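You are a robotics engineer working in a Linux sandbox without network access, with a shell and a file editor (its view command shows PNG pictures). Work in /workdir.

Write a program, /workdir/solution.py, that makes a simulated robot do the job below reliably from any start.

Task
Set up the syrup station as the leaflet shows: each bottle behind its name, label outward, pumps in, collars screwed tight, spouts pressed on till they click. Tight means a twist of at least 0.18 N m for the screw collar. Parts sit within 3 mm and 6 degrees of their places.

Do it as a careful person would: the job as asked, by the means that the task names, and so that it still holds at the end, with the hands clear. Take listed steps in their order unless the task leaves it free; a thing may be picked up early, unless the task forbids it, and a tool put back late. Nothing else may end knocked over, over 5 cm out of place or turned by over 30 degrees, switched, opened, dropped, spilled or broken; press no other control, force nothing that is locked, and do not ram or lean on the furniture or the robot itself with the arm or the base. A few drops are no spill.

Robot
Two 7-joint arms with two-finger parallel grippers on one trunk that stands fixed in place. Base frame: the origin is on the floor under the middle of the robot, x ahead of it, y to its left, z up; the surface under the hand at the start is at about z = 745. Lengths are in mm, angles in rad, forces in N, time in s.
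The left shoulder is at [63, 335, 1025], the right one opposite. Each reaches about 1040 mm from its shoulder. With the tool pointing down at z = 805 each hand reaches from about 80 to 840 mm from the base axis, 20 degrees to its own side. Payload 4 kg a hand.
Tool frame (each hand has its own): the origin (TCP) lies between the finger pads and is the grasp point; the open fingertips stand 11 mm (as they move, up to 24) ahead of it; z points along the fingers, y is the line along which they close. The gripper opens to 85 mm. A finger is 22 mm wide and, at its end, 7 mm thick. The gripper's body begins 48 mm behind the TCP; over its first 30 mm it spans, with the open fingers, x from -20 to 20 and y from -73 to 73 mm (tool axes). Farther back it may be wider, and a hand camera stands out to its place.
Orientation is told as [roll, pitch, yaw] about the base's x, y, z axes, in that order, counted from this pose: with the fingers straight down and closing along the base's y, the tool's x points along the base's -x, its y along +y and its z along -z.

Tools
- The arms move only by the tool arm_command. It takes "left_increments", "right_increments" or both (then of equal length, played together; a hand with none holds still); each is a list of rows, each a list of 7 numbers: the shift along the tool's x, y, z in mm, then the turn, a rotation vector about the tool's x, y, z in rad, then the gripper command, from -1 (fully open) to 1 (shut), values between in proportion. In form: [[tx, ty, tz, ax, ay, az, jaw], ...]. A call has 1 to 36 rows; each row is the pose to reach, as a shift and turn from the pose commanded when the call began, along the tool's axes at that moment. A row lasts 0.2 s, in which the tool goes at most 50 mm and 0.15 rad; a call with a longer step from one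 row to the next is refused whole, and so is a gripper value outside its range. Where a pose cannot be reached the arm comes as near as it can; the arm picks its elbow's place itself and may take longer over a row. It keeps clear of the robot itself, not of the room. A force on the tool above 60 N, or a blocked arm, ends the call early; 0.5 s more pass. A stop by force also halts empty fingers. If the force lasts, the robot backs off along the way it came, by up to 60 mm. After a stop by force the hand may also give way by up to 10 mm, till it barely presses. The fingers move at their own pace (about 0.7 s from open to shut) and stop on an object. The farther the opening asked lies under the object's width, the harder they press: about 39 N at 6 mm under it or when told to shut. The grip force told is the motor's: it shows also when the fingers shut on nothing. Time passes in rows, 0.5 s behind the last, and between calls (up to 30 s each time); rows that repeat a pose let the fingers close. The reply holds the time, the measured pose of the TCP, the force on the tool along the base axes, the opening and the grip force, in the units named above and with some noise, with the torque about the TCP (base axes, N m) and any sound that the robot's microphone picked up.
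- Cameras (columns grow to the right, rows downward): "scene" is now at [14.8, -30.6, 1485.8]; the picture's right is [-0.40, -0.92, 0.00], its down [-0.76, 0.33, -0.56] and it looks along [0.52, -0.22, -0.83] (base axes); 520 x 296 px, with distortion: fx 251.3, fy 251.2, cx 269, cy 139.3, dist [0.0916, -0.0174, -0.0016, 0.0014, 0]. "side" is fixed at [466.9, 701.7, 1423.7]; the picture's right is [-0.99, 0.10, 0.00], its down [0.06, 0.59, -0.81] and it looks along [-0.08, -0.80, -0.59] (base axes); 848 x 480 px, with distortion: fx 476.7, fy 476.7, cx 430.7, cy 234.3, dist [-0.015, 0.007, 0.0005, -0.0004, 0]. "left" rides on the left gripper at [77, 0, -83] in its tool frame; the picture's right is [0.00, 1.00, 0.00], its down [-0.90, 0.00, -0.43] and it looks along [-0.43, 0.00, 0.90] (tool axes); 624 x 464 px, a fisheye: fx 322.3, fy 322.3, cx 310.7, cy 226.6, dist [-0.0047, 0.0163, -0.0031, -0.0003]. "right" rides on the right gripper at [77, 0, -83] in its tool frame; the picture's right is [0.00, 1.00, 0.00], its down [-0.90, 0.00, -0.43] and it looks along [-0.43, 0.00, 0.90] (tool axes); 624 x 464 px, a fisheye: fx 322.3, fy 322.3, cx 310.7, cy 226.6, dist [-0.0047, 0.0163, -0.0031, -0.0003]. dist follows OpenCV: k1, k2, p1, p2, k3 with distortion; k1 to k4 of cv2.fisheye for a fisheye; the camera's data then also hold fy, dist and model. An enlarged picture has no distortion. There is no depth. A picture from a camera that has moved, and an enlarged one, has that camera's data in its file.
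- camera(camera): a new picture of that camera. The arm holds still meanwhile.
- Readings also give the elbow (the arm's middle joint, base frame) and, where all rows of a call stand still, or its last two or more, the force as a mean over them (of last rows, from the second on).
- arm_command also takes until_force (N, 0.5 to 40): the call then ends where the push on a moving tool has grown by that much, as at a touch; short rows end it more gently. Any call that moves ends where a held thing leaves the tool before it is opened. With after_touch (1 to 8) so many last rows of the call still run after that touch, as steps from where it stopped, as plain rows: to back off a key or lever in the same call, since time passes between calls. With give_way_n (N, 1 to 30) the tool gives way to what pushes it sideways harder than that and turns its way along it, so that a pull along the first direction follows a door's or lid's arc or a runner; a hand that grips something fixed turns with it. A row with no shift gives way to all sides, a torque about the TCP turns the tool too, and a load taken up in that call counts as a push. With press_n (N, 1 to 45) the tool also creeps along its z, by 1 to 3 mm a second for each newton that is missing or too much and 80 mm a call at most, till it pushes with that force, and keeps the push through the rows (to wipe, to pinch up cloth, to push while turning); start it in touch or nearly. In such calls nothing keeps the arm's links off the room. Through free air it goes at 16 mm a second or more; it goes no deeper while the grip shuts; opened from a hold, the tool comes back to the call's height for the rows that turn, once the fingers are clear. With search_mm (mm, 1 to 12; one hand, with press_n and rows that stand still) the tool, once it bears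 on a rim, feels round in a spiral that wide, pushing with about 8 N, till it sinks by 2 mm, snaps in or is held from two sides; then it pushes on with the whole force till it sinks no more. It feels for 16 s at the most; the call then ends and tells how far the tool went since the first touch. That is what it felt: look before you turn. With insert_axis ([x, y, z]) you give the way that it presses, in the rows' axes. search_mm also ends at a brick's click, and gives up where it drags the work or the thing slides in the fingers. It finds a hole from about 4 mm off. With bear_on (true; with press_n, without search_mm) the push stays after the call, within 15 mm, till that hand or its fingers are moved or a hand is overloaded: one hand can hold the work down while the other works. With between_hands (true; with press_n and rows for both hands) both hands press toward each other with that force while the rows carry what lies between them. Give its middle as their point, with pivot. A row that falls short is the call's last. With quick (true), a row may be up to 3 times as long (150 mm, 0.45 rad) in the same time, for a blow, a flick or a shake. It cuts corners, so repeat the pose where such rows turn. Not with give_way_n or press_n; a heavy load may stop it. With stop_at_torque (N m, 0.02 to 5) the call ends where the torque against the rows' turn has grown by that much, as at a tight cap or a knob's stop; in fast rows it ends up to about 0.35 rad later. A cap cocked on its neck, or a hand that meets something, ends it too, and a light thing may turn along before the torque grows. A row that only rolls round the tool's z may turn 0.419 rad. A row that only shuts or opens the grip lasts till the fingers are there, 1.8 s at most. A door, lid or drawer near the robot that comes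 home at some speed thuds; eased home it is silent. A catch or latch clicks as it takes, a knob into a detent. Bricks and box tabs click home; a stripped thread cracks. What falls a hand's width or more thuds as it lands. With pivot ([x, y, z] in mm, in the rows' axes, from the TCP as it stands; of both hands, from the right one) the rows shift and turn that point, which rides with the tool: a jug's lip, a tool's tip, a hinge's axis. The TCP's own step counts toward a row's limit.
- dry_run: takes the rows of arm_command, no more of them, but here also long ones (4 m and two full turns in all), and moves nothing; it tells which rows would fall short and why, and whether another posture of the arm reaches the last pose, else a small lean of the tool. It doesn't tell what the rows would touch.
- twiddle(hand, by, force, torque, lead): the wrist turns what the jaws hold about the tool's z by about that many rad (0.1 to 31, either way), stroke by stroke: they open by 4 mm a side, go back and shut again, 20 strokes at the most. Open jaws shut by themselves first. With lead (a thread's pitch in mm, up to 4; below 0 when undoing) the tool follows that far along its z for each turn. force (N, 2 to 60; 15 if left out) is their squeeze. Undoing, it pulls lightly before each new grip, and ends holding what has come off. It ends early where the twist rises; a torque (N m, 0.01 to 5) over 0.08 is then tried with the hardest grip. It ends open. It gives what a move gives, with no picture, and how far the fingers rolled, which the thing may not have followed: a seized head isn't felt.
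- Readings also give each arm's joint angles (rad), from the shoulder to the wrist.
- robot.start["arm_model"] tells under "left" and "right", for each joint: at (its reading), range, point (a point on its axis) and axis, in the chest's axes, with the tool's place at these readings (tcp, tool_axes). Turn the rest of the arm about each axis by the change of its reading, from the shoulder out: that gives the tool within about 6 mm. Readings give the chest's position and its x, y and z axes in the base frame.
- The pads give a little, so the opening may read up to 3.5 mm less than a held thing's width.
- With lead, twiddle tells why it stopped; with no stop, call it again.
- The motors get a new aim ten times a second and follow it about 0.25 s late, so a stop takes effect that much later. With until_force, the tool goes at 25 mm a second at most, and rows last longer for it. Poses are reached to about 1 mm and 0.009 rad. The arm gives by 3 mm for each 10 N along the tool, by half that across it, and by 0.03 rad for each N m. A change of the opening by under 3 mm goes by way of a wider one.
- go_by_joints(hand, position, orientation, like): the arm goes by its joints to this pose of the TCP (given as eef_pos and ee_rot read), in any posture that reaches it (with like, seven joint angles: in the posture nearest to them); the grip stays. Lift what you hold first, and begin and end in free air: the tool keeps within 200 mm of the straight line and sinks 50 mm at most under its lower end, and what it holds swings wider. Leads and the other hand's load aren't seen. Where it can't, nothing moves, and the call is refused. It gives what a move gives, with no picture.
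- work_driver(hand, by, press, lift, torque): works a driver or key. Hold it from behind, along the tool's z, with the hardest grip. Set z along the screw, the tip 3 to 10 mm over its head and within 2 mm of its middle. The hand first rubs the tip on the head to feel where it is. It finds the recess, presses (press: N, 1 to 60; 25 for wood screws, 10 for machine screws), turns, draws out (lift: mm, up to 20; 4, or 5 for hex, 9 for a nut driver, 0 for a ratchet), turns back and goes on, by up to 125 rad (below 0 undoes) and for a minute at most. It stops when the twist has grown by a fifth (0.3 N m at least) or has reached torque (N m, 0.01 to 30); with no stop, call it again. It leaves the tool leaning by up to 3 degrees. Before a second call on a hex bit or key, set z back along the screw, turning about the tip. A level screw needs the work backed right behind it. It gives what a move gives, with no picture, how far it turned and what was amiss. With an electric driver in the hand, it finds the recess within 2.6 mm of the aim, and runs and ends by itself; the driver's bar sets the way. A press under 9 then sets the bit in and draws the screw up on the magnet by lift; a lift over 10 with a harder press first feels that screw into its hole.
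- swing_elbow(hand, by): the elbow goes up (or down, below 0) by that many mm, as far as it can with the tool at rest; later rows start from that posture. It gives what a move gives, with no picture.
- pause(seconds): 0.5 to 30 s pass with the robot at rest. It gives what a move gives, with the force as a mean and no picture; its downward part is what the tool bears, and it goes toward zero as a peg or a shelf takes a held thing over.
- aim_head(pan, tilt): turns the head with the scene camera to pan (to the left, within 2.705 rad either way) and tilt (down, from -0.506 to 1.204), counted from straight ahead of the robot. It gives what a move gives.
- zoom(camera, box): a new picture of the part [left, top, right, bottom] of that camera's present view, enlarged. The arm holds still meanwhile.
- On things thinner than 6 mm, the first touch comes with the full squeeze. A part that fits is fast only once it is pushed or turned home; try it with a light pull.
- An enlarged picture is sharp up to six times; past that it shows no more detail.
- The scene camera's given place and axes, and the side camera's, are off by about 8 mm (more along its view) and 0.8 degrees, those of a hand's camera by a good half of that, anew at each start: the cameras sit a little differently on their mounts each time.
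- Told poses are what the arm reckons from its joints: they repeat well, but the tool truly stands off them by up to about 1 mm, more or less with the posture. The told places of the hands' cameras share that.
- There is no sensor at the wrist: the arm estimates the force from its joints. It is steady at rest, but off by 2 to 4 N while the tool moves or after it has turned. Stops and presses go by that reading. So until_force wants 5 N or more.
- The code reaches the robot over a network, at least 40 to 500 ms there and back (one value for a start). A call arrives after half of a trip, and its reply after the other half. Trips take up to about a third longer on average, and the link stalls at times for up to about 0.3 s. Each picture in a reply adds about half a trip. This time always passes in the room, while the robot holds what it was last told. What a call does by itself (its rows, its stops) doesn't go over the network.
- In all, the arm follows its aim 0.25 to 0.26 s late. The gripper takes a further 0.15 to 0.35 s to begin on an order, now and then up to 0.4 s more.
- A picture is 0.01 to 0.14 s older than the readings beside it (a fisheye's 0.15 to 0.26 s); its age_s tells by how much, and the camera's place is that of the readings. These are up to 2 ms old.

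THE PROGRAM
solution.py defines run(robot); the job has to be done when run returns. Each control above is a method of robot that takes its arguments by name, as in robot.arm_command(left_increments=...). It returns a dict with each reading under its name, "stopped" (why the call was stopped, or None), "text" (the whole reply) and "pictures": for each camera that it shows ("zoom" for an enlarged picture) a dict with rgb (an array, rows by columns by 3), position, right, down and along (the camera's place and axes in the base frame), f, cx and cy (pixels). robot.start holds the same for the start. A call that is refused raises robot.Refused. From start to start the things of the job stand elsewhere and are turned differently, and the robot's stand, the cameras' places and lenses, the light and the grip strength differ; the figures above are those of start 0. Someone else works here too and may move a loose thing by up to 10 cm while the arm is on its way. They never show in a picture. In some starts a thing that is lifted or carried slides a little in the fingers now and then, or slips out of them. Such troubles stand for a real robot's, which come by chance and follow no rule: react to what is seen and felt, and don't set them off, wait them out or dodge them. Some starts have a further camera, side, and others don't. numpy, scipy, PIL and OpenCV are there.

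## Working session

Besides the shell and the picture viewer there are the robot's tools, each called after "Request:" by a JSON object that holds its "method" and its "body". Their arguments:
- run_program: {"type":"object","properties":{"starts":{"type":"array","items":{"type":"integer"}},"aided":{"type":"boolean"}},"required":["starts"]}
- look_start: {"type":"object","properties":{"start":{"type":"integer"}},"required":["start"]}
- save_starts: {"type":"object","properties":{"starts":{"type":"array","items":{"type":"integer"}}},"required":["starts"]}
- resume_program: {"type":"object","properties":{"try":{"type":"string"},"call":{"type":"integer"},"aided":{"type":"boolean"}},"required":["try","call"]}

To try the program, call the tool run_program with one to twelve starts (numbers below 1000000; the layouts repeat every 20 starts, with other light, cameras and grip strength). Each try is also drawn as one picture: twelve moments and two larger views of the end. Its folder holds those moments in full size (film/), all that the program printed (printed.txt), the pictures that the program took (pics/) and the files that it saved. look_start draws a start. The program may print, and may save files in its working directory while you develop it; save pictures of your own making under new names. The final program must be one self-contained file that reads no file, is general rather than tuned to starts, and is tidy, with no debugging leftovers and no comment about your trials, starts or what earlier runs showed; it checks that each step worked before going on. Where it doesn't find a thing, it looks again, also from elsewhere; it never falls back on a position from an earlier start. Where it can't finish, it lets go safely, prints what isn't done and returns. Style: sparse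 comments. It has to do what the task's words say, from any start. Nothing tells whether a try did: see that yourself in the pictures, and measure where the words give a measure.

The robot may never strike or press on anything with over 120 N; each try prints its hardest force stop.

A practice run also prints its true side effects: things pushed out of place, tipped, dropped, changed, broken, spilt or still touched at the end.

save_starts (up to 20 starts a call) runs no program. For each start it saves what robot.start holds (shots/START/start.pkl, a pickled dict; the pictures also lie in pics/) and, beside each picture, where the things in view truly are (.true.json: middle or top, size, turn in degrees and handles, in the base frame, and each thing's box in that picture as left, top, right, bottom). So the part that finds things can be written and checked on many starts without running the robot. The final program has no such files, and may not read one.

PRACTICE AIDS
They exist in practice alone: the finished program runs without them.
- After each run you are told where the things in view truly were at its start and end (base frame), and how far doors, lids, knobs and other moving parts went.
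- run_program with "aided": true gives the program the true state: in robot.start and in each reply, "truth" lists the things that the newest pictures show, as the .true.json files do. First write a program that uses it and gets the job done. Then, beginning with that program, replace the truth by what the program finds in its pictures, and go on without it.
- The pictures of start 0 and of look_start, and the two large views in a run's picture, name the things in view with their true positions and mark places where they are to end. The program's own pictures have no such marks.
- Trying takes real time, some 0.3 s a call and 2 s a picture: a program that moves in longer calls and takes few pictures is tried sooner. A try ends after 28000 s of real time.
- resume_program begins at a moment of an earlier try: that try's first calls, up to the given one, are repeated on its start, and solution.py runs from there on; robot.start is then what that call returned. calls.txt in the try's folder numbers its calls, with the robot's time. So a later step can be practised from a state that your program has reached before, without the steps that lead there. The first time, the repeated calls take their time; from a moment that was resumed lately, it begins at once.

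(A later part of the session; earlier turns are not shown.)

```bash
cd /workdir; ls; wc -l src/*.py; cat mk; cat src/a_geo.py src/a_parts.py
```

```text
base.py
cl
core.py
dl.py
e1.py
ed.py
fix.pkl
lay.py
mk
mont.py
pics
runs
shots
sm
solution.py
src
start0
t1.py
t10.py
t11.py
t12.py
t13.py
t14.py
t15.py
t16.py
t17.py
t2.py
t3.py
t4.py
t5.py
t6.py
t7.py
t8.py
t9.py
v
  192 src/a_geo.py
  114 src/a_parts.py
  218 src/b_view.py
  150 src/c_arm.py
  161 src/c_find.py
  150 src/d_scene.py
   92 src/dev.py
  137 src/e_plan.py
  493 src/f_job.py
   19 src/x_curve.py
   30 src/x_drop.py
   26 src/x_strip.py
 1782 total
#!/bin/bash
# ./mk [dev [extra.py]]
cd /workdir
cat src/a_geo.py src/a_parts.py src/b_view.py src/c_find.py src/c_arm.py src/d_scene.py src/e_plan.py src/f_job.py > core.py
cp core.py solution.py
[ -n "$1" ] && cat src/dev.py $2 >> solution.py
python -c "import solution" && wc -l core.py
"""Sets up the syrup station: bottles into the caddy, then pumps, collars and spouts."""
import copy
import heapq
import itertools
from collections import Counter
from contextlib import suppress
from dataclasses import dataclass
from functools import cached_property, lru_cache, partial

import cv2
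import numpy as np
from scipy import ndimage
from scipy.optimize import least_squares
from scipy.spatial import ConvexHull
from scipy.spatial.transform import Rotation

cv2.setNumThreads(1)
PI = np.pi
UP = np.array([0.0, 0.0, 1.0])
DOWNWARD = np.diag([-1.0, 1.0, -1.0])
TABLE_GUESS = 745.0


class Setback(Exception):
    """A step did not work."""


# Poses are 4 x 4 matrices, in mm.

def norm(v):
    return np.linalg.norm(v, axis=-1)


def unit(v):
    return v / np.maximum(norm(v), 1e-9)[..., None]


def wrap(angle):
    return (angle + PI) % (2 * PI) - PI


def heading(v):
    return np.arctan2(v[1], v[0])


def pose_of(position, rotation):
    pose = np.eye(4)
    pose[:3, :3], pose[:3, 3] = rotation, position
    return pose


def shift(x=0.0, y=0.0, z=0.0):
    return pose_of([x, y, z], np.eye(3))


def turn(x=0.0, y=0.0, z=0.0):
    return pose_of(0, cv2.Rodrigues(np.array([x, y, z], float))[0])


def inverse(pose):
    return pose_of(-pose[:3, :3].T @ pose[:3, 3], pose[:3, :3].T)


def apply(pose, points):
    return np.asarray(points, float) @ pose[:3, :3].T + pose[:3, 3]


def nudge(step):
    return shift(*step[:3]) @ turn(*step[3:])


def step_of(pose):
    return np.r_[pose[:3, 3], Rotation.from_matrix(pose[:3, :3]).as_rotvec()]


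def tilt_of(pose):
    return np.arccos(np.clip(pose[2, 2], -1, 1))


def apart(a, b):
    return norm(a[:3, 3] - b[:3, 3])


def tool_pose(position, yaw, lean=(0.0, 0.0)):
    return shift(*position) @ turn(*lean) @ turn(z=yaw) @ pose_of(0, DOWNWARD)


def yaw_and_lean(tool):
    back = -tool[:3, 2]
    lean = unit(np.cross(UP, back))[:2] * np.arccos(np.clip(back[2], -1, 1))
    return heading(-(turn(*-lean) @ tool)[:3, 0]), lean


def grid(step, *halves):
    axes = [np.arange(-(half // step), half // step + 1) * step for half in halves]
    return np.stack(np.meshgrid(*axes, indexing="ij"), -1).reshape(-1, len(halves))


def level_grid(step, x, y):
    return grid(step, x, y, 0).reshape(2 * int(x // step) + 1, -1, 3)


def around(points, margin):
    return (np.reshape(points, (-1, 1, 3)) + margin * np.vstack([np.eye(3), -np.eye(3)])).reshape(-1, 3)


class Solid:
    """A convex body. One that is flat is only a marking, seen from the side that it faces."""

    def __init__(self, corners, faces=None, clear=False):
        self.corners = np.array(corners, float)
        self.faces, self.clear = faces, clear
        self.middle = self.corners.mean(0)
        self.radius = norm(self.corners - self.middle).max()
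        if faces is None:
            self.planes = np.unique(ConvexHull(self.corners).equations.round(4), axis=0)

    def distance(self, points):
        return (points @ self.planes[:, :3].T + self.planes[:, 3]).max(-1)

    def hides(self, eye, points, margin):
        at_eye = self.planes[:, :3] @ eye + self.planes[:, 3] - margin
        rate = (points - eye) @ self.planes[:, :3].T
        t = -at_eye / np.where(abs(rate) < 1e-9, 1e-9, rate)
        entering = rate < -1e-9
        first = np.where(entering, t, 0).max(1, initial=0)
        return first < np.where(entering, 1, t).min(1, initial=1)


def skin_of(solids, spacing):
    points = [solid.corners for solid in solids]
    for solid in solids:
        if solid.faces is None:
            for a, b, c in solid.corners[ConvexHull(solid.corners).simplices]:
                n = int(2 * max(norm(b - a), norm(c - a), norm(c - b)) / spacing) + 1
                i, j = np.triu_indices(n + 1)
                points.append(a + np.outer(i / n, b - a) + np.outer(1 - j / n, c - a))
    points = np.vstack(points)
    return points[np.unique(np.round(points / spacing), axis=0, return_index=True)[1]]


def box(x, y, z):
    return Solid(list(itertools.product(x, y, z)))


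def ring(radius, z, count=32):
    a = np.arange(count) * 2 * PI / count
    return np.c_[radius * np.cos(a), radius * np.sin(a), np.full(count, z)]


def lathe(*profile, count=32, clear=False):
    return Solid(np.vstack([ring(r, z, count) for r, z in profile]), clear=clear)


def square(half, z, corner=0.0):
    a = (np.arange(4)[:, None] + np.linspace(0, 1, 4)).ravel() * PI / 2
    side = np.repeat([[1, 1], [-1, 1], [-1, -1], [1, -1]], 4, axis=0)
    return np.c_[side * (half - corner) + corner * np.c_[np.cos(a), np.sin(a)], np.full(16, z)]


def rod(a, b, radius):
    a, b = np.array(a, float), np.array(b, float)
    rim = Rotation.align_vectors([b - a], [UP])[0].apply(ring(radius, 0, 16))
    return Solid(np.vstack([a + rim, b + rim]))


def finger_reach(gap):
    return np.sqrt(57.15 ** 2 - (gap / 2 - 5.5) ** 2) - 33.0


@lru_cache
def hand_solids(gap):
    h, tip = gap / 2, finger_reach(gap)
    knuckle = 64 + 0.11 * gap
    sections = [(11, [(h, tip), (h + 7.5, tip), (h, tip - 38), (h + 7.5, tip - 38)]),
                (8, [(h + 7, tip - 8), (h + 13, tip - 18), (h + 15, tip - 40), (h + 7, tip - 40)]),
                (14, [(h + 2, tip - 38), (h + 27, tip - 38), (h + 31, tip - 48), (knuckle, -60),
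                      (knuckle, -80), (20, -80)]),
                (20, [(h + 1, tip - 40), (h + 14, tip - 40), (22, -70), (6, -66)])]
    solids = [Solid([(x, side * y, z) for x in (-half, half) for y, z in outline])
              for half, outline in sections for side in (-1, 1)]
    return solids + [box((-21, 21), (-36, 36), (-80, -48)), box((-58, -20), (-18, 18), (-105, -55)),
                     lathe((40, -72), (47, -130), (47, -260), count=12),
                     box((30, 82), (-60, 60), (-172, -128))]


@lru_cache
def hand_skin(gap, spacing):
    camera, wrist = box((62, 104), (-18, 18), (-118, -76)), lathe((60, -260), (60, -365), count=12)
    solids = hand_solids(gap)
    return np.vstack([skin_of(solids[:4], spacing / 2), skin_of(solids[4:] + [camera], spacing),
                      skin_of([wrist], 3 * spacing)])


def ramp(value, zero, one):
    return np.clip((value - zero) / (one - zero), 0, 1)


# Colour tests take the three channels of View.colour.

def is_teal(light, red, blue):
    return ramp(red, -0.1, -0.2) * ramp(blue - red, 0.08, 0.16)


def is_plain(light, red, blue):
    return ramp(abs(red), 0.24, 0.1) * ramp(abs(blue), 0.18, 0.08)


def is_white(light, red, blue):
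    return is_plain(light, red, blue) * ramp(light, 0.4, 0.85)


def is_black(light, red, blue):
    return is_plain(light, red, blue) * ramp(light, 1.0, 0.7)


def is_gold(light, red, blue):
    return ramp(red - 2 * blue, 0.3, 0.65) * ramp(blue, -0.15, -0.3)


def is_green(light, red, blue):
    return ramp(red, 0.0, -0.15) * ramp(blue, -0.08, -0.18)


def is_brown(light, red, blue):
    return ramp(red, 0.0, 0.15) * ramp(blue, -0.03, -0.09) * ramp(blue, -0.4, -0.28)


def is_red(light, red, blue):
    return ramp(red, 0.08, 0.28) * ramp(blue, -0.09, -0.04)


@dataclass(eq=False)
class Kind:
    """A part's origin lies on its axis where it bears on its seat; x points to its label or nozzle."""
    name: str
    tint: object
    solids: list
    count: int
    mark: float  # the height at which its colour shows best
    symmetry: int  # the turns that give the same outline; 0 if it is round
    width: float  # where it is gripped
    grip_floor: float  # how far down the fingertips come
    grip_depths: tuple
    grip_ways: tuple  # degrees
    seat: float  # its place above the caddy's foot
    plunge: float  # how far above that it is lined up
    spare_grips: tuple = ()  # (axis, width) of more round places by which to pick it up
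    rests: tuple = ((0, 0),)  # the leans about x and y, in degrees, in which it can be set down

    @cached_property
    def skin(self):
        return skin_of(self.solids, 5)

    @property
    def top(self):
        return [solid for solid in self.solids if solid.middle[2] > 0]


CADDY = [box((-40, 40), (-120, 120), (0, 36))]
POCKETS = (-80, 0, 80)
CADDY_TOP = [Solid([(x, y, 36) for x in (-40, 40) for y in (-120, 120)], UP)] + [
    Solid(square(27, 36) + [0, y, 0], UP) for y in POCKETS]
BOARD_THICKNESS, RACK_HEIGHT, RACK_SPAN = 12, 126, 110

GLASS = [Solid(np.vstack([square(22.5, 0, 8), square(24, 1.6, 8), square(24, 97, 8), square(14, 110, 6)]), clear=True),
         lathe((13.4, 110), (13.4, 130), clear=True),
         Solid(square(22, 90, 7.3), UP), Solid(ring(13.4, 130), UP), Solid(ring(11.4, 130), UP)]
MINT, CARAMEL, RASPBERRY = BOTTLES = [
    Kind(f"{name} bottle", tint, GLASS, count=1, mark=80, symmetry=4, width=48, grip_floor=69, grip_depths=(14,),
         grip_ways=(0, 90, 180, 270), seat=8, plunge=44)
    for name, tint in (("mint", is_green), ("caramel", is_brown), ("raspberry", is_red))]
PUMP = Kind("pump", is_white,
            [lathe((13.1, 0), (13.1, 1.8)), lathe((7.5, 1.8), (7.5, 18.6), (4, 21.6)),
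             lathe((4, 21), (4, 41), (3, 42)), Solid(ring(3, 42), UP),
             lathe((9.3, 0), (9.3, -34), (3, -40), count=16), lathe((3, -40), (3, -118), count=12)],
            count=3, mark=4, symmetry=0, width=15, grip_floor=3.8, grip_depths=(8, 4),
            grip_ways=tuple(range(0, 360, 15)), seat=138, plunge=134,
            spare_grips=((shift(z=-17), 18.6),), rests=((0, 85),))
COLLAR = Kind("collar", is_gold,
              [lathe((17.9, 0), (17.9, 18)), Solid(ring(8.4, 18), UP), Solid(ring(17.9, 18), UP),
               Solid(ring(14.5, 0), -UP)],
              count=3, mark=16, symmetry=0, width=36, grip_floor=2, grip_depths=(8,),
              grip_ways=tuple(range(0, 360, 15)), seat=131.5, plunge=82,
              spare_grips=((shift(z=4), 36),), rests=((0, 0), (0, 90)))
SPOUT = Kind("spout", is_black,
             [lathe((14, 13.7), (14, 20), (12, 22)), lathe((9.8, 0), (9.8, 14)), Solid(ring(12, 22), UP),
              rod((10, 0, 18.4), (34.2, 0, 17.8), 3.5), rod((34.2, 0, 17.8), (40, 0, 12.2), 3.4)],
             count=3, mark=17, symmetry=1, width=28, grip_floor=8, grip_depths=(9, 6),
             grip_ways=(11, -11, 169, 191, 34, -34, 146, 214), seat=170, plunge=38,
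             spare_grips=((shift(27, 0, 18) @ turn(y=PI / 2), 7), (shift(z=10), 28)),
             rests=((0, 0), (15, 0), (-15, 0), (75, 0), (-75, 0), (105, 0), (-105, 0), (50, -75), (-50, -75)))
KINDS = BOTTLES + [PUMP, COLLAR, SPOUT]


@dataclass(eq=False)
class Thing:
    kind: Kind
    pose: np.ndarray
    pocket: object = None  # set once it is fitted
    label_known: bool = False
    proven: bool = False  # its place or its tightness has been checked

    @property
    def mark(self):
        return apply(self.pose, [0, 0, self.kind.mark])
```

```bash
cd /workdir; cat src/b_view.py src/c_find.py
```

```text
class View:
    def __init__(self, picture, fix=np.eye(4), blockers=(), white=np.ones(3)):
        axes = np.array([picture["right"], picture["down"], picture["along"]], float).T
        self.told = pose_of(picture["position"], Rotation.from_matrix(axes).as_matrix())
        self.pose = self.told @ fix
        self.focal = np.array([picture["f"], picture.get("fy", picture["f"])], float)
        self.centre = np.array([picture["cx"], picture["cy"]], float)
        self.model, self.dist = picture.get("model"), picture.get("dist")
        self.rgb = np.asarray(picture["rgb"], np.float32)
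        self.size = np.array(self.rgb.shape[1::-1])
        self.blockers, self.white = list(blockers), white
        self.maps = {}

    @property
    def eye(self):
        return self.pose[:3, 3]

    def behind(self, bodies):
        view = copy.copy(self)
        view.blockers = self.blockers + bodies
        return view

    def project(self, points):
        p = (np.asarray(points, float) - self.eye) @ self.pose[:3, :3]
        xy = p[..., :2] / np.maximum(p[..., 2:], 1.0)
        if self.model == "fisheye":
            r = np.maximum(norm(xy), 1e-9)[..., None]
            t = np.arctan(r)
            xy = xy / r * t * np.polyval([*self.dist[::-1], 1], t * t)
        elif self.dist is not None:
            k1, k2, p1, p2, k3 = self.dist
            r2 = np.minimum((xy ** 2).sum(-1, keepdims=True), 2.5)
            skew = np.array([p2, p1])
            xy = xy * (np.polyval([k3, k2, k1, 1], r2) + 2 * (xy @ skew)[..., None]) + r2 * skew
        return xy * self.focal + self.centre

    def box_around(self, points):
        pixels = self.project(points)
        middle = np.clip((pixels.min(0) + pixels.max(0)) / 2, 20, self.size - 20)
        half = np.maximum(np.ptp(pixels, axis=0) / 2, 40)
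        return np.r_[np.maximum(middle - half, 0), np.minimum(middle + half, self.size)].astype(int).tolist()

    def scale(self, point):
        """Pixels to the mm at a point."""
        return norm(self.project(point + self.pose[:3, 0]) - self.project(point))

    def sees(self, points, margin=1.5):
        pixels = self.project(points)
        seen = (pixels > 3).all(1) & (pixels < self.size - 4).all(1)
        seen &= unit(points - self.eye) @ self.pose[:3, 2] > 0.5
        for pose, solids in self.blockers:
            seen &= ~hidden(solids, apply(inverse(pose), self.eye), apply(inverse(pose), points), margin)
        return seen

    @property
    def colour(self):
        """Brightness, red less green, and blue less green."""
        if "colour" not in self.maps:
            rgb = cv2.GaussianBlur(self.rgb / np.float32(self.white), (0, 0), 1.0)
            rgb *= 85 / (np.median(rgb[::4, ::4].mean(2)) + 1)
            light = rgb.mean(2)
            hue = (rgb[..., [0, 2]] - rgb[..., [1]]) / (light[..., None] + 10)
            self.maps["colour"] = np.dstack([light / 120, hue])
        return self.maps["colour"]

    def tint(self, test):
        if test not in self.maps:
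            self.maps[test] = np.float32(test(*np.moveaxis(self.colour, 2, 0)))
        return self.maps[test]

    def grain(self, blur):
        """The way that edges run, as a double angle."""
        if blur not in self.maps:
            smooth = cv2.GaussianBlur(self.colour, (0, 0), 0.6 * blur)
            dy, dx = (d * blur for d in np.gradient(smooth, axis=(0, 1)))
            xx, yy, xy = (dx * dx).sum(2), (dy * dy).sum(2), (dx * dy).sum(2)
            field = np.dstack([xx - yy, 2 * xy]) / (xx + yy + 0.03 ** 2)[..., None]
            self.maps[blur] = cv2.GaussianBlur(field, (0, 0), 0.5 * blur)
        return self.maps[blur]

    def edges(self, pixels, normals, reach):
        """For each pixel, how far along its normal the likeliest edge lies, and its strength."""
        along = np.arange(-np.ceil(reach) - 1, np.ceil(reach) + 1.1, 0.5)
        profile = sample(self.colour, pixels[:, None] + along[:, None] * normals[:, None])
        strength = norm(profile[:, 2:] - profile[:, :-2])
        before, here, after = strength[:, :-2], strength[:, 1:-1], strength[:, 2:]
        peaks = np.sqrt(here) * (here >= before) * (here >= after)
        best = np.arange(len(pixels)), (peaks * np.exp(-0.5 * (along[2:-2] / reach) ** 2)).argmax(1)
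        bend = np.minimum(before[best] - 2 * here[best] + after[best], -1e-6)
        between = np.clip((before[best] - after[best]) / (4 * bend), -0.25, 0.25)
        return along[2:-2][best[1]] + between, peaks[best] ** 2


def sample(image, pixels):
    return cv2.remap(image, np.float32(pixels), None, cv2.INTER_LINEAR, borderMode=cv2.BORDER_REPLICATE)


def hidden(solids, eye, points, margin):
    result = np.zeros(len(points), bool)
    rays = unit(points - eye)
    for solid in solids:
        near = norm(np.cross(rays, solid.middle - eye)) < solid.radius + margin
        if solid.faces is None and near.any():
            result[near] |= solid.hides(eye, points[near], margin)
    return result


def outline(solids, pose, view, spacing=1.5):
    """The points of a thing at which a view shows edges, with their normals in the picture."""
    eye = apply(inverse(pose), view.eye)
    points, normals = [np.zeros((0, 3))], [np.zeros((0, 2))]
    for solid in solids:
        if solid.faces is not None and unit(eye - solid.middle) @ solid.faces < 0.1:
            continue
        pixels = view.project(apply(pose, solid.corners))
        hull = cv2.convexHull(np.float32(pixels), returnPoints=False)[:, 0]
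        a, b = hull, np.roll(hull, -1)
        sides = solid.corners[b] - solid.corners[a]
        lengths = norm(np.cross(sides, unit(eye - solid.middle)))
        ends = np.cumsum(lengths)
        at = np.arange(spacing / 2, ends[-1], spacing)
        k = np.searchsorted(ends, at)
        points.append(solid.corners[b[k]] - sides[k] * ((ends[k] - at) / lengths[k])[:, None])
        normals.append(unit(pixels[b[k]] - pixels[a[k]])[:, ::-1] * [1, -1])
    points, normals = np.vstack(points), np.vstack(normals)
    seen = view.sees(apply(pose, points)) & ~hidden([s for s in solids if not s.clear], eye, points, -0.15)
    return points[seen], normals[seen]


def matches(solids, pose, view, reach):
    points, normals = outline(solids, pose, view)
    if len(points) < 8:
        return None
    pixels, scale = view.project(apply(pose, points)), view.scale(apply(pose, points.mean(0)))
    offset, strength = view.edges(pixels, normals, max(2.0, reach * scale))
    return points, pixels + offset[:, None] * normals, normals / scale, ramp(strength, 0.01, 0.04)


def misses(match, pose, view):
    points, found, normals, weight = match
    return ((view.project(apply(pose, points)) - found) * normals).sum(1) * weight


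def refine(solids, pose, views, slack, reaches):
    """Fits a pose to the edges. The rows of slack are the steps (base axes) that it may take."""
    def moved(x):
        step = x @ slack
        return pose_of(pose[:3, 3] + step[:3], turn(*step[3:])[:3, :3] @ pose[:3, :3])

    x = np.zeros(len(slack))
    for reach in reaches:
        found = [(match, view) for view in views if (match := matches(solids, moved(x), view, reach))]
        x = least_squares(lambda x: np.concatenate([0.5 * x] + [misses(m, moved(x), v) for m, v in found]),
                          x, loss="cauchy", f_scale=reach / 3, max_nfev=8).x
    return moved(x)


def support(solids, pose, views):
    """The share of a thing's visible outline on which the pictures have an edge."""
    hits, count = 0.0, 10
    for view in views:
        points, normals = outline(solids, pose, view)
        if len(points):
            near = max(1.0, 0.4 * view.scale(apply(pose, points.mean(0))))
            offset, strength = view.edges(view.project(apply(pose, points)), normals, 3 * near)
            hits += (ramp(abs(offset), 1.4 * near, 0.7 * near) * ramp(strength, 0.01, 0.025)).sum()
            count += len(points)
    return hits / count


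def search(solids, tint, poses, offsets, views, grain=1.2):
    """Tries each pose at all the offsets; gives (score, pose) for each, the best first."""
    results = []
    for pose in poses:
        total, count = np.zeros(len(offsets)), 10
        for view in views:
            points, normals = outline(solids, pose, view, 2.5 * grain)
            if len(points) < 5:
                continue
            world = apply(pose, points)
            blur = max(1, round(grain * view.scale(world.mean(0))))
            pixels = view.project(world)
            slopes = np.array([view.project(world + axis) - pixels for axis in np.eye(3)])
            pixels = np.float32(pixels + np.tensordot(offsets, slopes, 1))
            nx, ny = normals.T
            total += np.tensordot(sample(view.grain(blur), pixels), np.c_[nx * nx - ny * ny, 2 * nx * ny])
            for side in (-1, 1):
                total -= side * sample(view.tint(tint), pixels + np.float32(side * 1.5 * blur * normals)).sum(1)
            count += len(points)
        results.append((total.max() / count, shift(*offsets[total.argmax()]) @ pose))
    return sorted(results, key=lambda result: -result[0])


def spot_caddy(view, caddy):
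    """The caddy's pose as one view alone has it, or None."""
    turned = [caddy @ shift(z=z) @ turn(z=angle) for angle in np.linspace(-0.09, 0.09, 7) for z in (-9, 0, 9)]
    fits = [refine(CADDY_TOP[:1], pose, [view], np.diag([9, 9, 9, 0.01, 0.01, 0.05]), (4, 2.5, 1.2, 0.8))
            for _, pose in search(CADDY_TOP, is_plain, turned, grid(3, 39, 39, 0), [view], 2.5)[:5]]
    best = max(fits, key=lambda pose: support(CADDY_TOP, pose, [view]))
    return best if support(CADDY_TOP[:1], best, [view]) > 0.65 else None


def calibrate(sightings, caddy, mount, height_slack):
    """Fits a camera's true place on its mount and the caddy's pose to several views at once."""
    def unpack(x):
        fix = nudge(x[:6] * [5, 5, 7, 0.008, 0.008, 0.008])
        for (_, view), sag in zip(sightings, x[10:].reshape(-1, 6) * [0.5, 0.5, 0.5, 0.0015, 0.0015, 0.003]):
            view.pose = view.told @ inverse(mount) @ nudge(sag) @ mount @ fix
        return caddy @ shift(*x[6:9] * [30, 30, height_slack]) @ turn(z=0.1 * x[9]), fix

    def errors(x):
        pose = unpack(x)[0]
        return np.concatenate([0.1 * x] + [0.3 * misses(match, pose, view) for match, view in sightings])

    x = least_squares(errors, np.zeros(10 + 6 * len(sightings))).x
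    return unpack(least_squares(errors, x, loss="soft_l1", f_scale=0.15).x)


ON_LEVEL = np.diag([5, 5, 0, 0, 0, 0.2])[[0, 1, 5]]
ANYHOW = np.diag([4, 4, 4, 0.1, 0.1, 0.1])
PRINTED = 0.03


def yaw_steps(kind, step):
    period = 2 * PI / kind.symmetry if kind.symmetry else step
    return np.linspace(0, period, round(period / step), endpoint=False)


def rectangle_of(mask, points):
    """The largest patch of a mask over a level grid, as a pose (x across it, to the robot) and a size."""
    labels, count = ndimage.label(ndimage.binary_opening(ndimage.binary_fill_holes(mask), iterations=3))
    if count == 0:
        return None, np.zeros(2)
    patch = points[labels == np.bincount(labels[labels > 0]).argmax()]
    boxes = []
    for yaw in np.radians(np.arange(90, 270, 0.5)):
        along = apply(turn(z=-yaw), patch)[:, :2]
        ends = []
        for values in along.T:
            counts, edges = np.histogram(values, np.arange(values.min() - 9, values.max() + 9))
            counts = ndimage.gaussian_filter1d(counts * 1.0, 2)
            ends.append(edges[:-1][counts > 0.5 * counts.max()][[0, -1]] + 0.5)
        middle, size = np.mean(ends, axis=1), np.ptp(ends, axis=1)
        fit = 2 * (abs(along - middle) < size / 2).all(1).sum() * 9 - size.prod()
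        boxes.append((fit * (size[0] < size[1]), turn(z=yaw) @ shift(*middle, patch[0, 2]), size))
    return max(boxes, key=lambda found: found[0])[1:]


def find_station(view):
    """The board's pose and size and the caddy's rough pose, from far off; or None."""
    points = level_grid(3, 450, 750) + [500, 0, TABLE_GUESS + BOARD_THICKNESS]
    seen = view.sees(points.reshape(-1, 3)).reshape(points.shape[:2])
    colours = sample(view.rgb, view.project(points))[seen]
    grey = np.median(colours / (colours.mean(1, keepdims=True) + 1), axis=0)
    view.white = grey / grey.mean()
    board, size = rectangle_of(seen & (sample(view.tint(is_teal), view.project(points)) > 0.5), points)
    if size[0] < 150:
        return None
    inside = (abs(apply(inverse(board), points)[..., :2]) < size / 2 - 35).all(-1)
    metal = sample(view.tint(is_plain), view.project(points + 36 * UP)) > 0.5
    caddy, extent = rectangle_of(inside & metal, points)
    return (board, size, caddy) if np.allclose(extent, (80, 240), atol=25) else None


def read_plates(view, caddy):
    """The bottle for each pocket, by the colour of the name in front of it; or None."""
    hues = []
    for y in POCKETS:
        points = apply(caddy, grid(2, 0, 24, 6) + [40, y, 18])
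        hues.append(sample(view.colour, view.project(points)[None])[0, :, 1:].sum(1).mean())
    if np.diff(np.sort(hues)).min() < 0.12:
        return None
    return [BOTTLES[rank] for rank in np.argsort(np.argsort(hues))]


def colour_share(kind, pose, views):
    """How much of its colour a thing shows where it is thought to be; None if that is out of sight."""
    points = apply(pose, ring(0.33 * kind.width, kind.mark, 12))
    shares = [sample(view.tint(kind.tint), view.project(points)[None]).mean()
              for view in views if view.sees(points).all()]
    return np.mean(shares) if shares else None


def print_on_faces(pose, view):
    """For each face of a bottle, how much print it shows; nan for one that is out of sight."""
    amounts = np.full(4, np.nan)
    for k in range(4):
        face = pose @ turn(z=k * PI / 2) @ shift(24, 0, 57)
        points = apply(face, grid(0.75, 0, 12, 15))
        if unit(view.eye - face[:3, 3]) @ face[:3, 0] > 0.2 and view.sees(points[::7]).mean() > 0.95:
            light = sample(view.colour, view.project(points).reshape(33, 41, 2))[..., 0]
            rows = light.mean(0)
            amounts[k] = (rows - ndimage.gaussian_filter1d(rows, 6, mode="nearest")).std() / rows.mean()
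    return amounts


def peaks_of(score, points, width, least):
    peaks = (score == ndimage.maximum_filter(score, int(width))) & (score > least)
    return points[peaks][np.argsort(-score[peaks])]


def spots(kind, views, points, step):
    """The places of a level grid at which the views show a patch of a kind's colour and size."""
    width = max(kind.width, 24) / step
    total, count = 0, 0
    for view in views:
        seen = view.sees(points.reshape(-1, 3)).reshape(points.shape[:2])
        tint = sample(view.tint(kind.tint), view.project(points)) * seen
        near, far = (ndimage.gaussian_filter(tint, k * width) for k in (0.25, 0.8))
        total, count = total + np.sqrt(np.maximum(near - far, 0)) * seen, count + seen
    return peaks_of(total / np.maximum(count, 1), points, width, 0.33)


def lumps(kind, views, centre):
    """The places round a centre, at any height, where the views agree on something small of a kind's colour."""
    points = level_grid(4, 260, 260)[:, :, None] + np.outer(range(-6, 60, 8), UP) + centre
    score = 1.0
    for view in views:
        shown = view.tint(kind.tint)
        if kind is PUMP:  # the table is nearly as white
            shown = 2 * shown * np.log(np.maximum(view.colour[..., 0] / 0.4, 1))
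        disc = cv2.getStructuringElement(cv2.MORPH_ELLIPSE, [int(1.8 * kind.width * view.scale(centre))] * 2)
        shown = np.minimum(cv2.morphologyEx(shown, cv2.MORPH_TOPHAT, disc), 1)
        shares = sample(shown, view.project(points).reshape(len(points), -1, 2)).ravel()
        score *= np.where(view.sees(points.reshape(-1, 3)), shares, 0.25)
    return peaks_of(ndimage.gaussian_filter(score.reshape(points.shape[:3]), (1.7, 1.7, 0.8)), points, 7, 0.07)


def best_fit(solids, found, views, slack, first=(2.5,)):
    fits = [refine(solids, pose, views, slack, (*first, 1.5, 0.8, 0.6)) for _, pose in found]
    return max(((support(solids, pose, views), pose) for pose in fits), key=lambda fit: fit[0])


def fit_upright(kind, place, views):
    poses = [shift(*place) @ turn(z=yaw) for yaw in yaw_steps(kind, 0.13)]
    found = search(kind.top, kind.tint, poses, grid(1.5, 15, 15, 0), views)
    return best_fit(kind.top, found[:2], views, ON_LEVEL)


def fit_fallen(kind, place, views):
    """Finds a thing that may lie in any way, with its coloured part near a place."""
    count = {PUMP: 500, COLLAR: 60}.get(kind, 90)
    tilts = np.arccos(np.linspace(1, -1, count))
    poses = [shift(*place) @ turn(z=2.4 * k) @ turn(y=tilt) @ turn(z=spin) @ shift(z=-kind.mark)
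             for k, tilt in enumerate(tilts) for spin in yaw_steps(kind, 0.4)]
    found = search(kind.solids, kind.tint, poses, grid(3, 9, 9, 12), views, 2.2)
    if kind not in (COLLAR, SPOUT):
        poses = [pose @ shift(z=kind.mark) @ turn(y=flip) @ shift(z=z - kind.mark)
                 for _, pose in found[:8] for flip in (0, PI) for z in range(-36, 120, 12)]
        found = search(kind.solids, kind.tint, poses, grid(2, 8, 8, 8), views, 1.5)
    return best_fit(kind.solids, found[:12], views, 2 * ANYHOW, (5, 3.5, 2.5))


def fit_near(kind, pose, views, reach=12):
    """Finds a thing again close to where it was, on the same level."""
    yaws = yaw_steps(kind, 0.08) if kind is SPOUT else (0, -0.08, 0.08)
    poses = [pose_of(pose[:3, 3], (turn(z=yaw) @ pose)[:3, :3]) for yaw in yaws]
    found = search(kind.solids, kind.tint, poses, grid(1, reach, reach, 0), views, 0.8)
    return best_fit(kind.solids, found[:1], views, ON_LEVEL)


def fit_held(kind, tool, gap, hold, view):
    """Finds a load's pose in the fingers, between which it can slide and swing."""
    x, y, z = axes = tool[:3, :3].T
    pinch, still = shift(z=finger_reach(gap) - 8), np.zeros(3)
    spins = np.linspace(-0.5, 0.5, 11) if kind is SPOUT else [0]
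    poses = [tool @ pinch @ turn(y=angle) @ inverse(pinch) @ hold @ turn(z=spin)
             for angle in np.linspace(-0.3, 0.3, 5 if kind is SPOUT else 21) for spin in spins]
    found = search(kind.solids, kind.tint, poses, grid(1, 10, 0, 16) @ axes, [view], 0.7)
    play = 0.05 if kind is SPOUT or gap < kind.width - 3 else 0.003
    sway = np.r_[np.cross(x, (tool @ (hold - pinch))[:3, 3]), x]
    slack = np.array([[*2 * x, *still], [*0.5 * y, *still], [*2 * z, *still], [*still, *0.05 * y], play * sway,
                      [*still, *play * (kind.symmetry > 0) * (tool @ hold)[:3, 2]]])
    kept = best_fit(kind.solids, [(0, tool @ hold)], [view], slack)
    slid = best_fit(kind.solids, found[:3], [view], slack)
    score, pose = slid if slid[0] > kept[0] + 0.04 else kept
    return score, inverse(tool) @ pose
```

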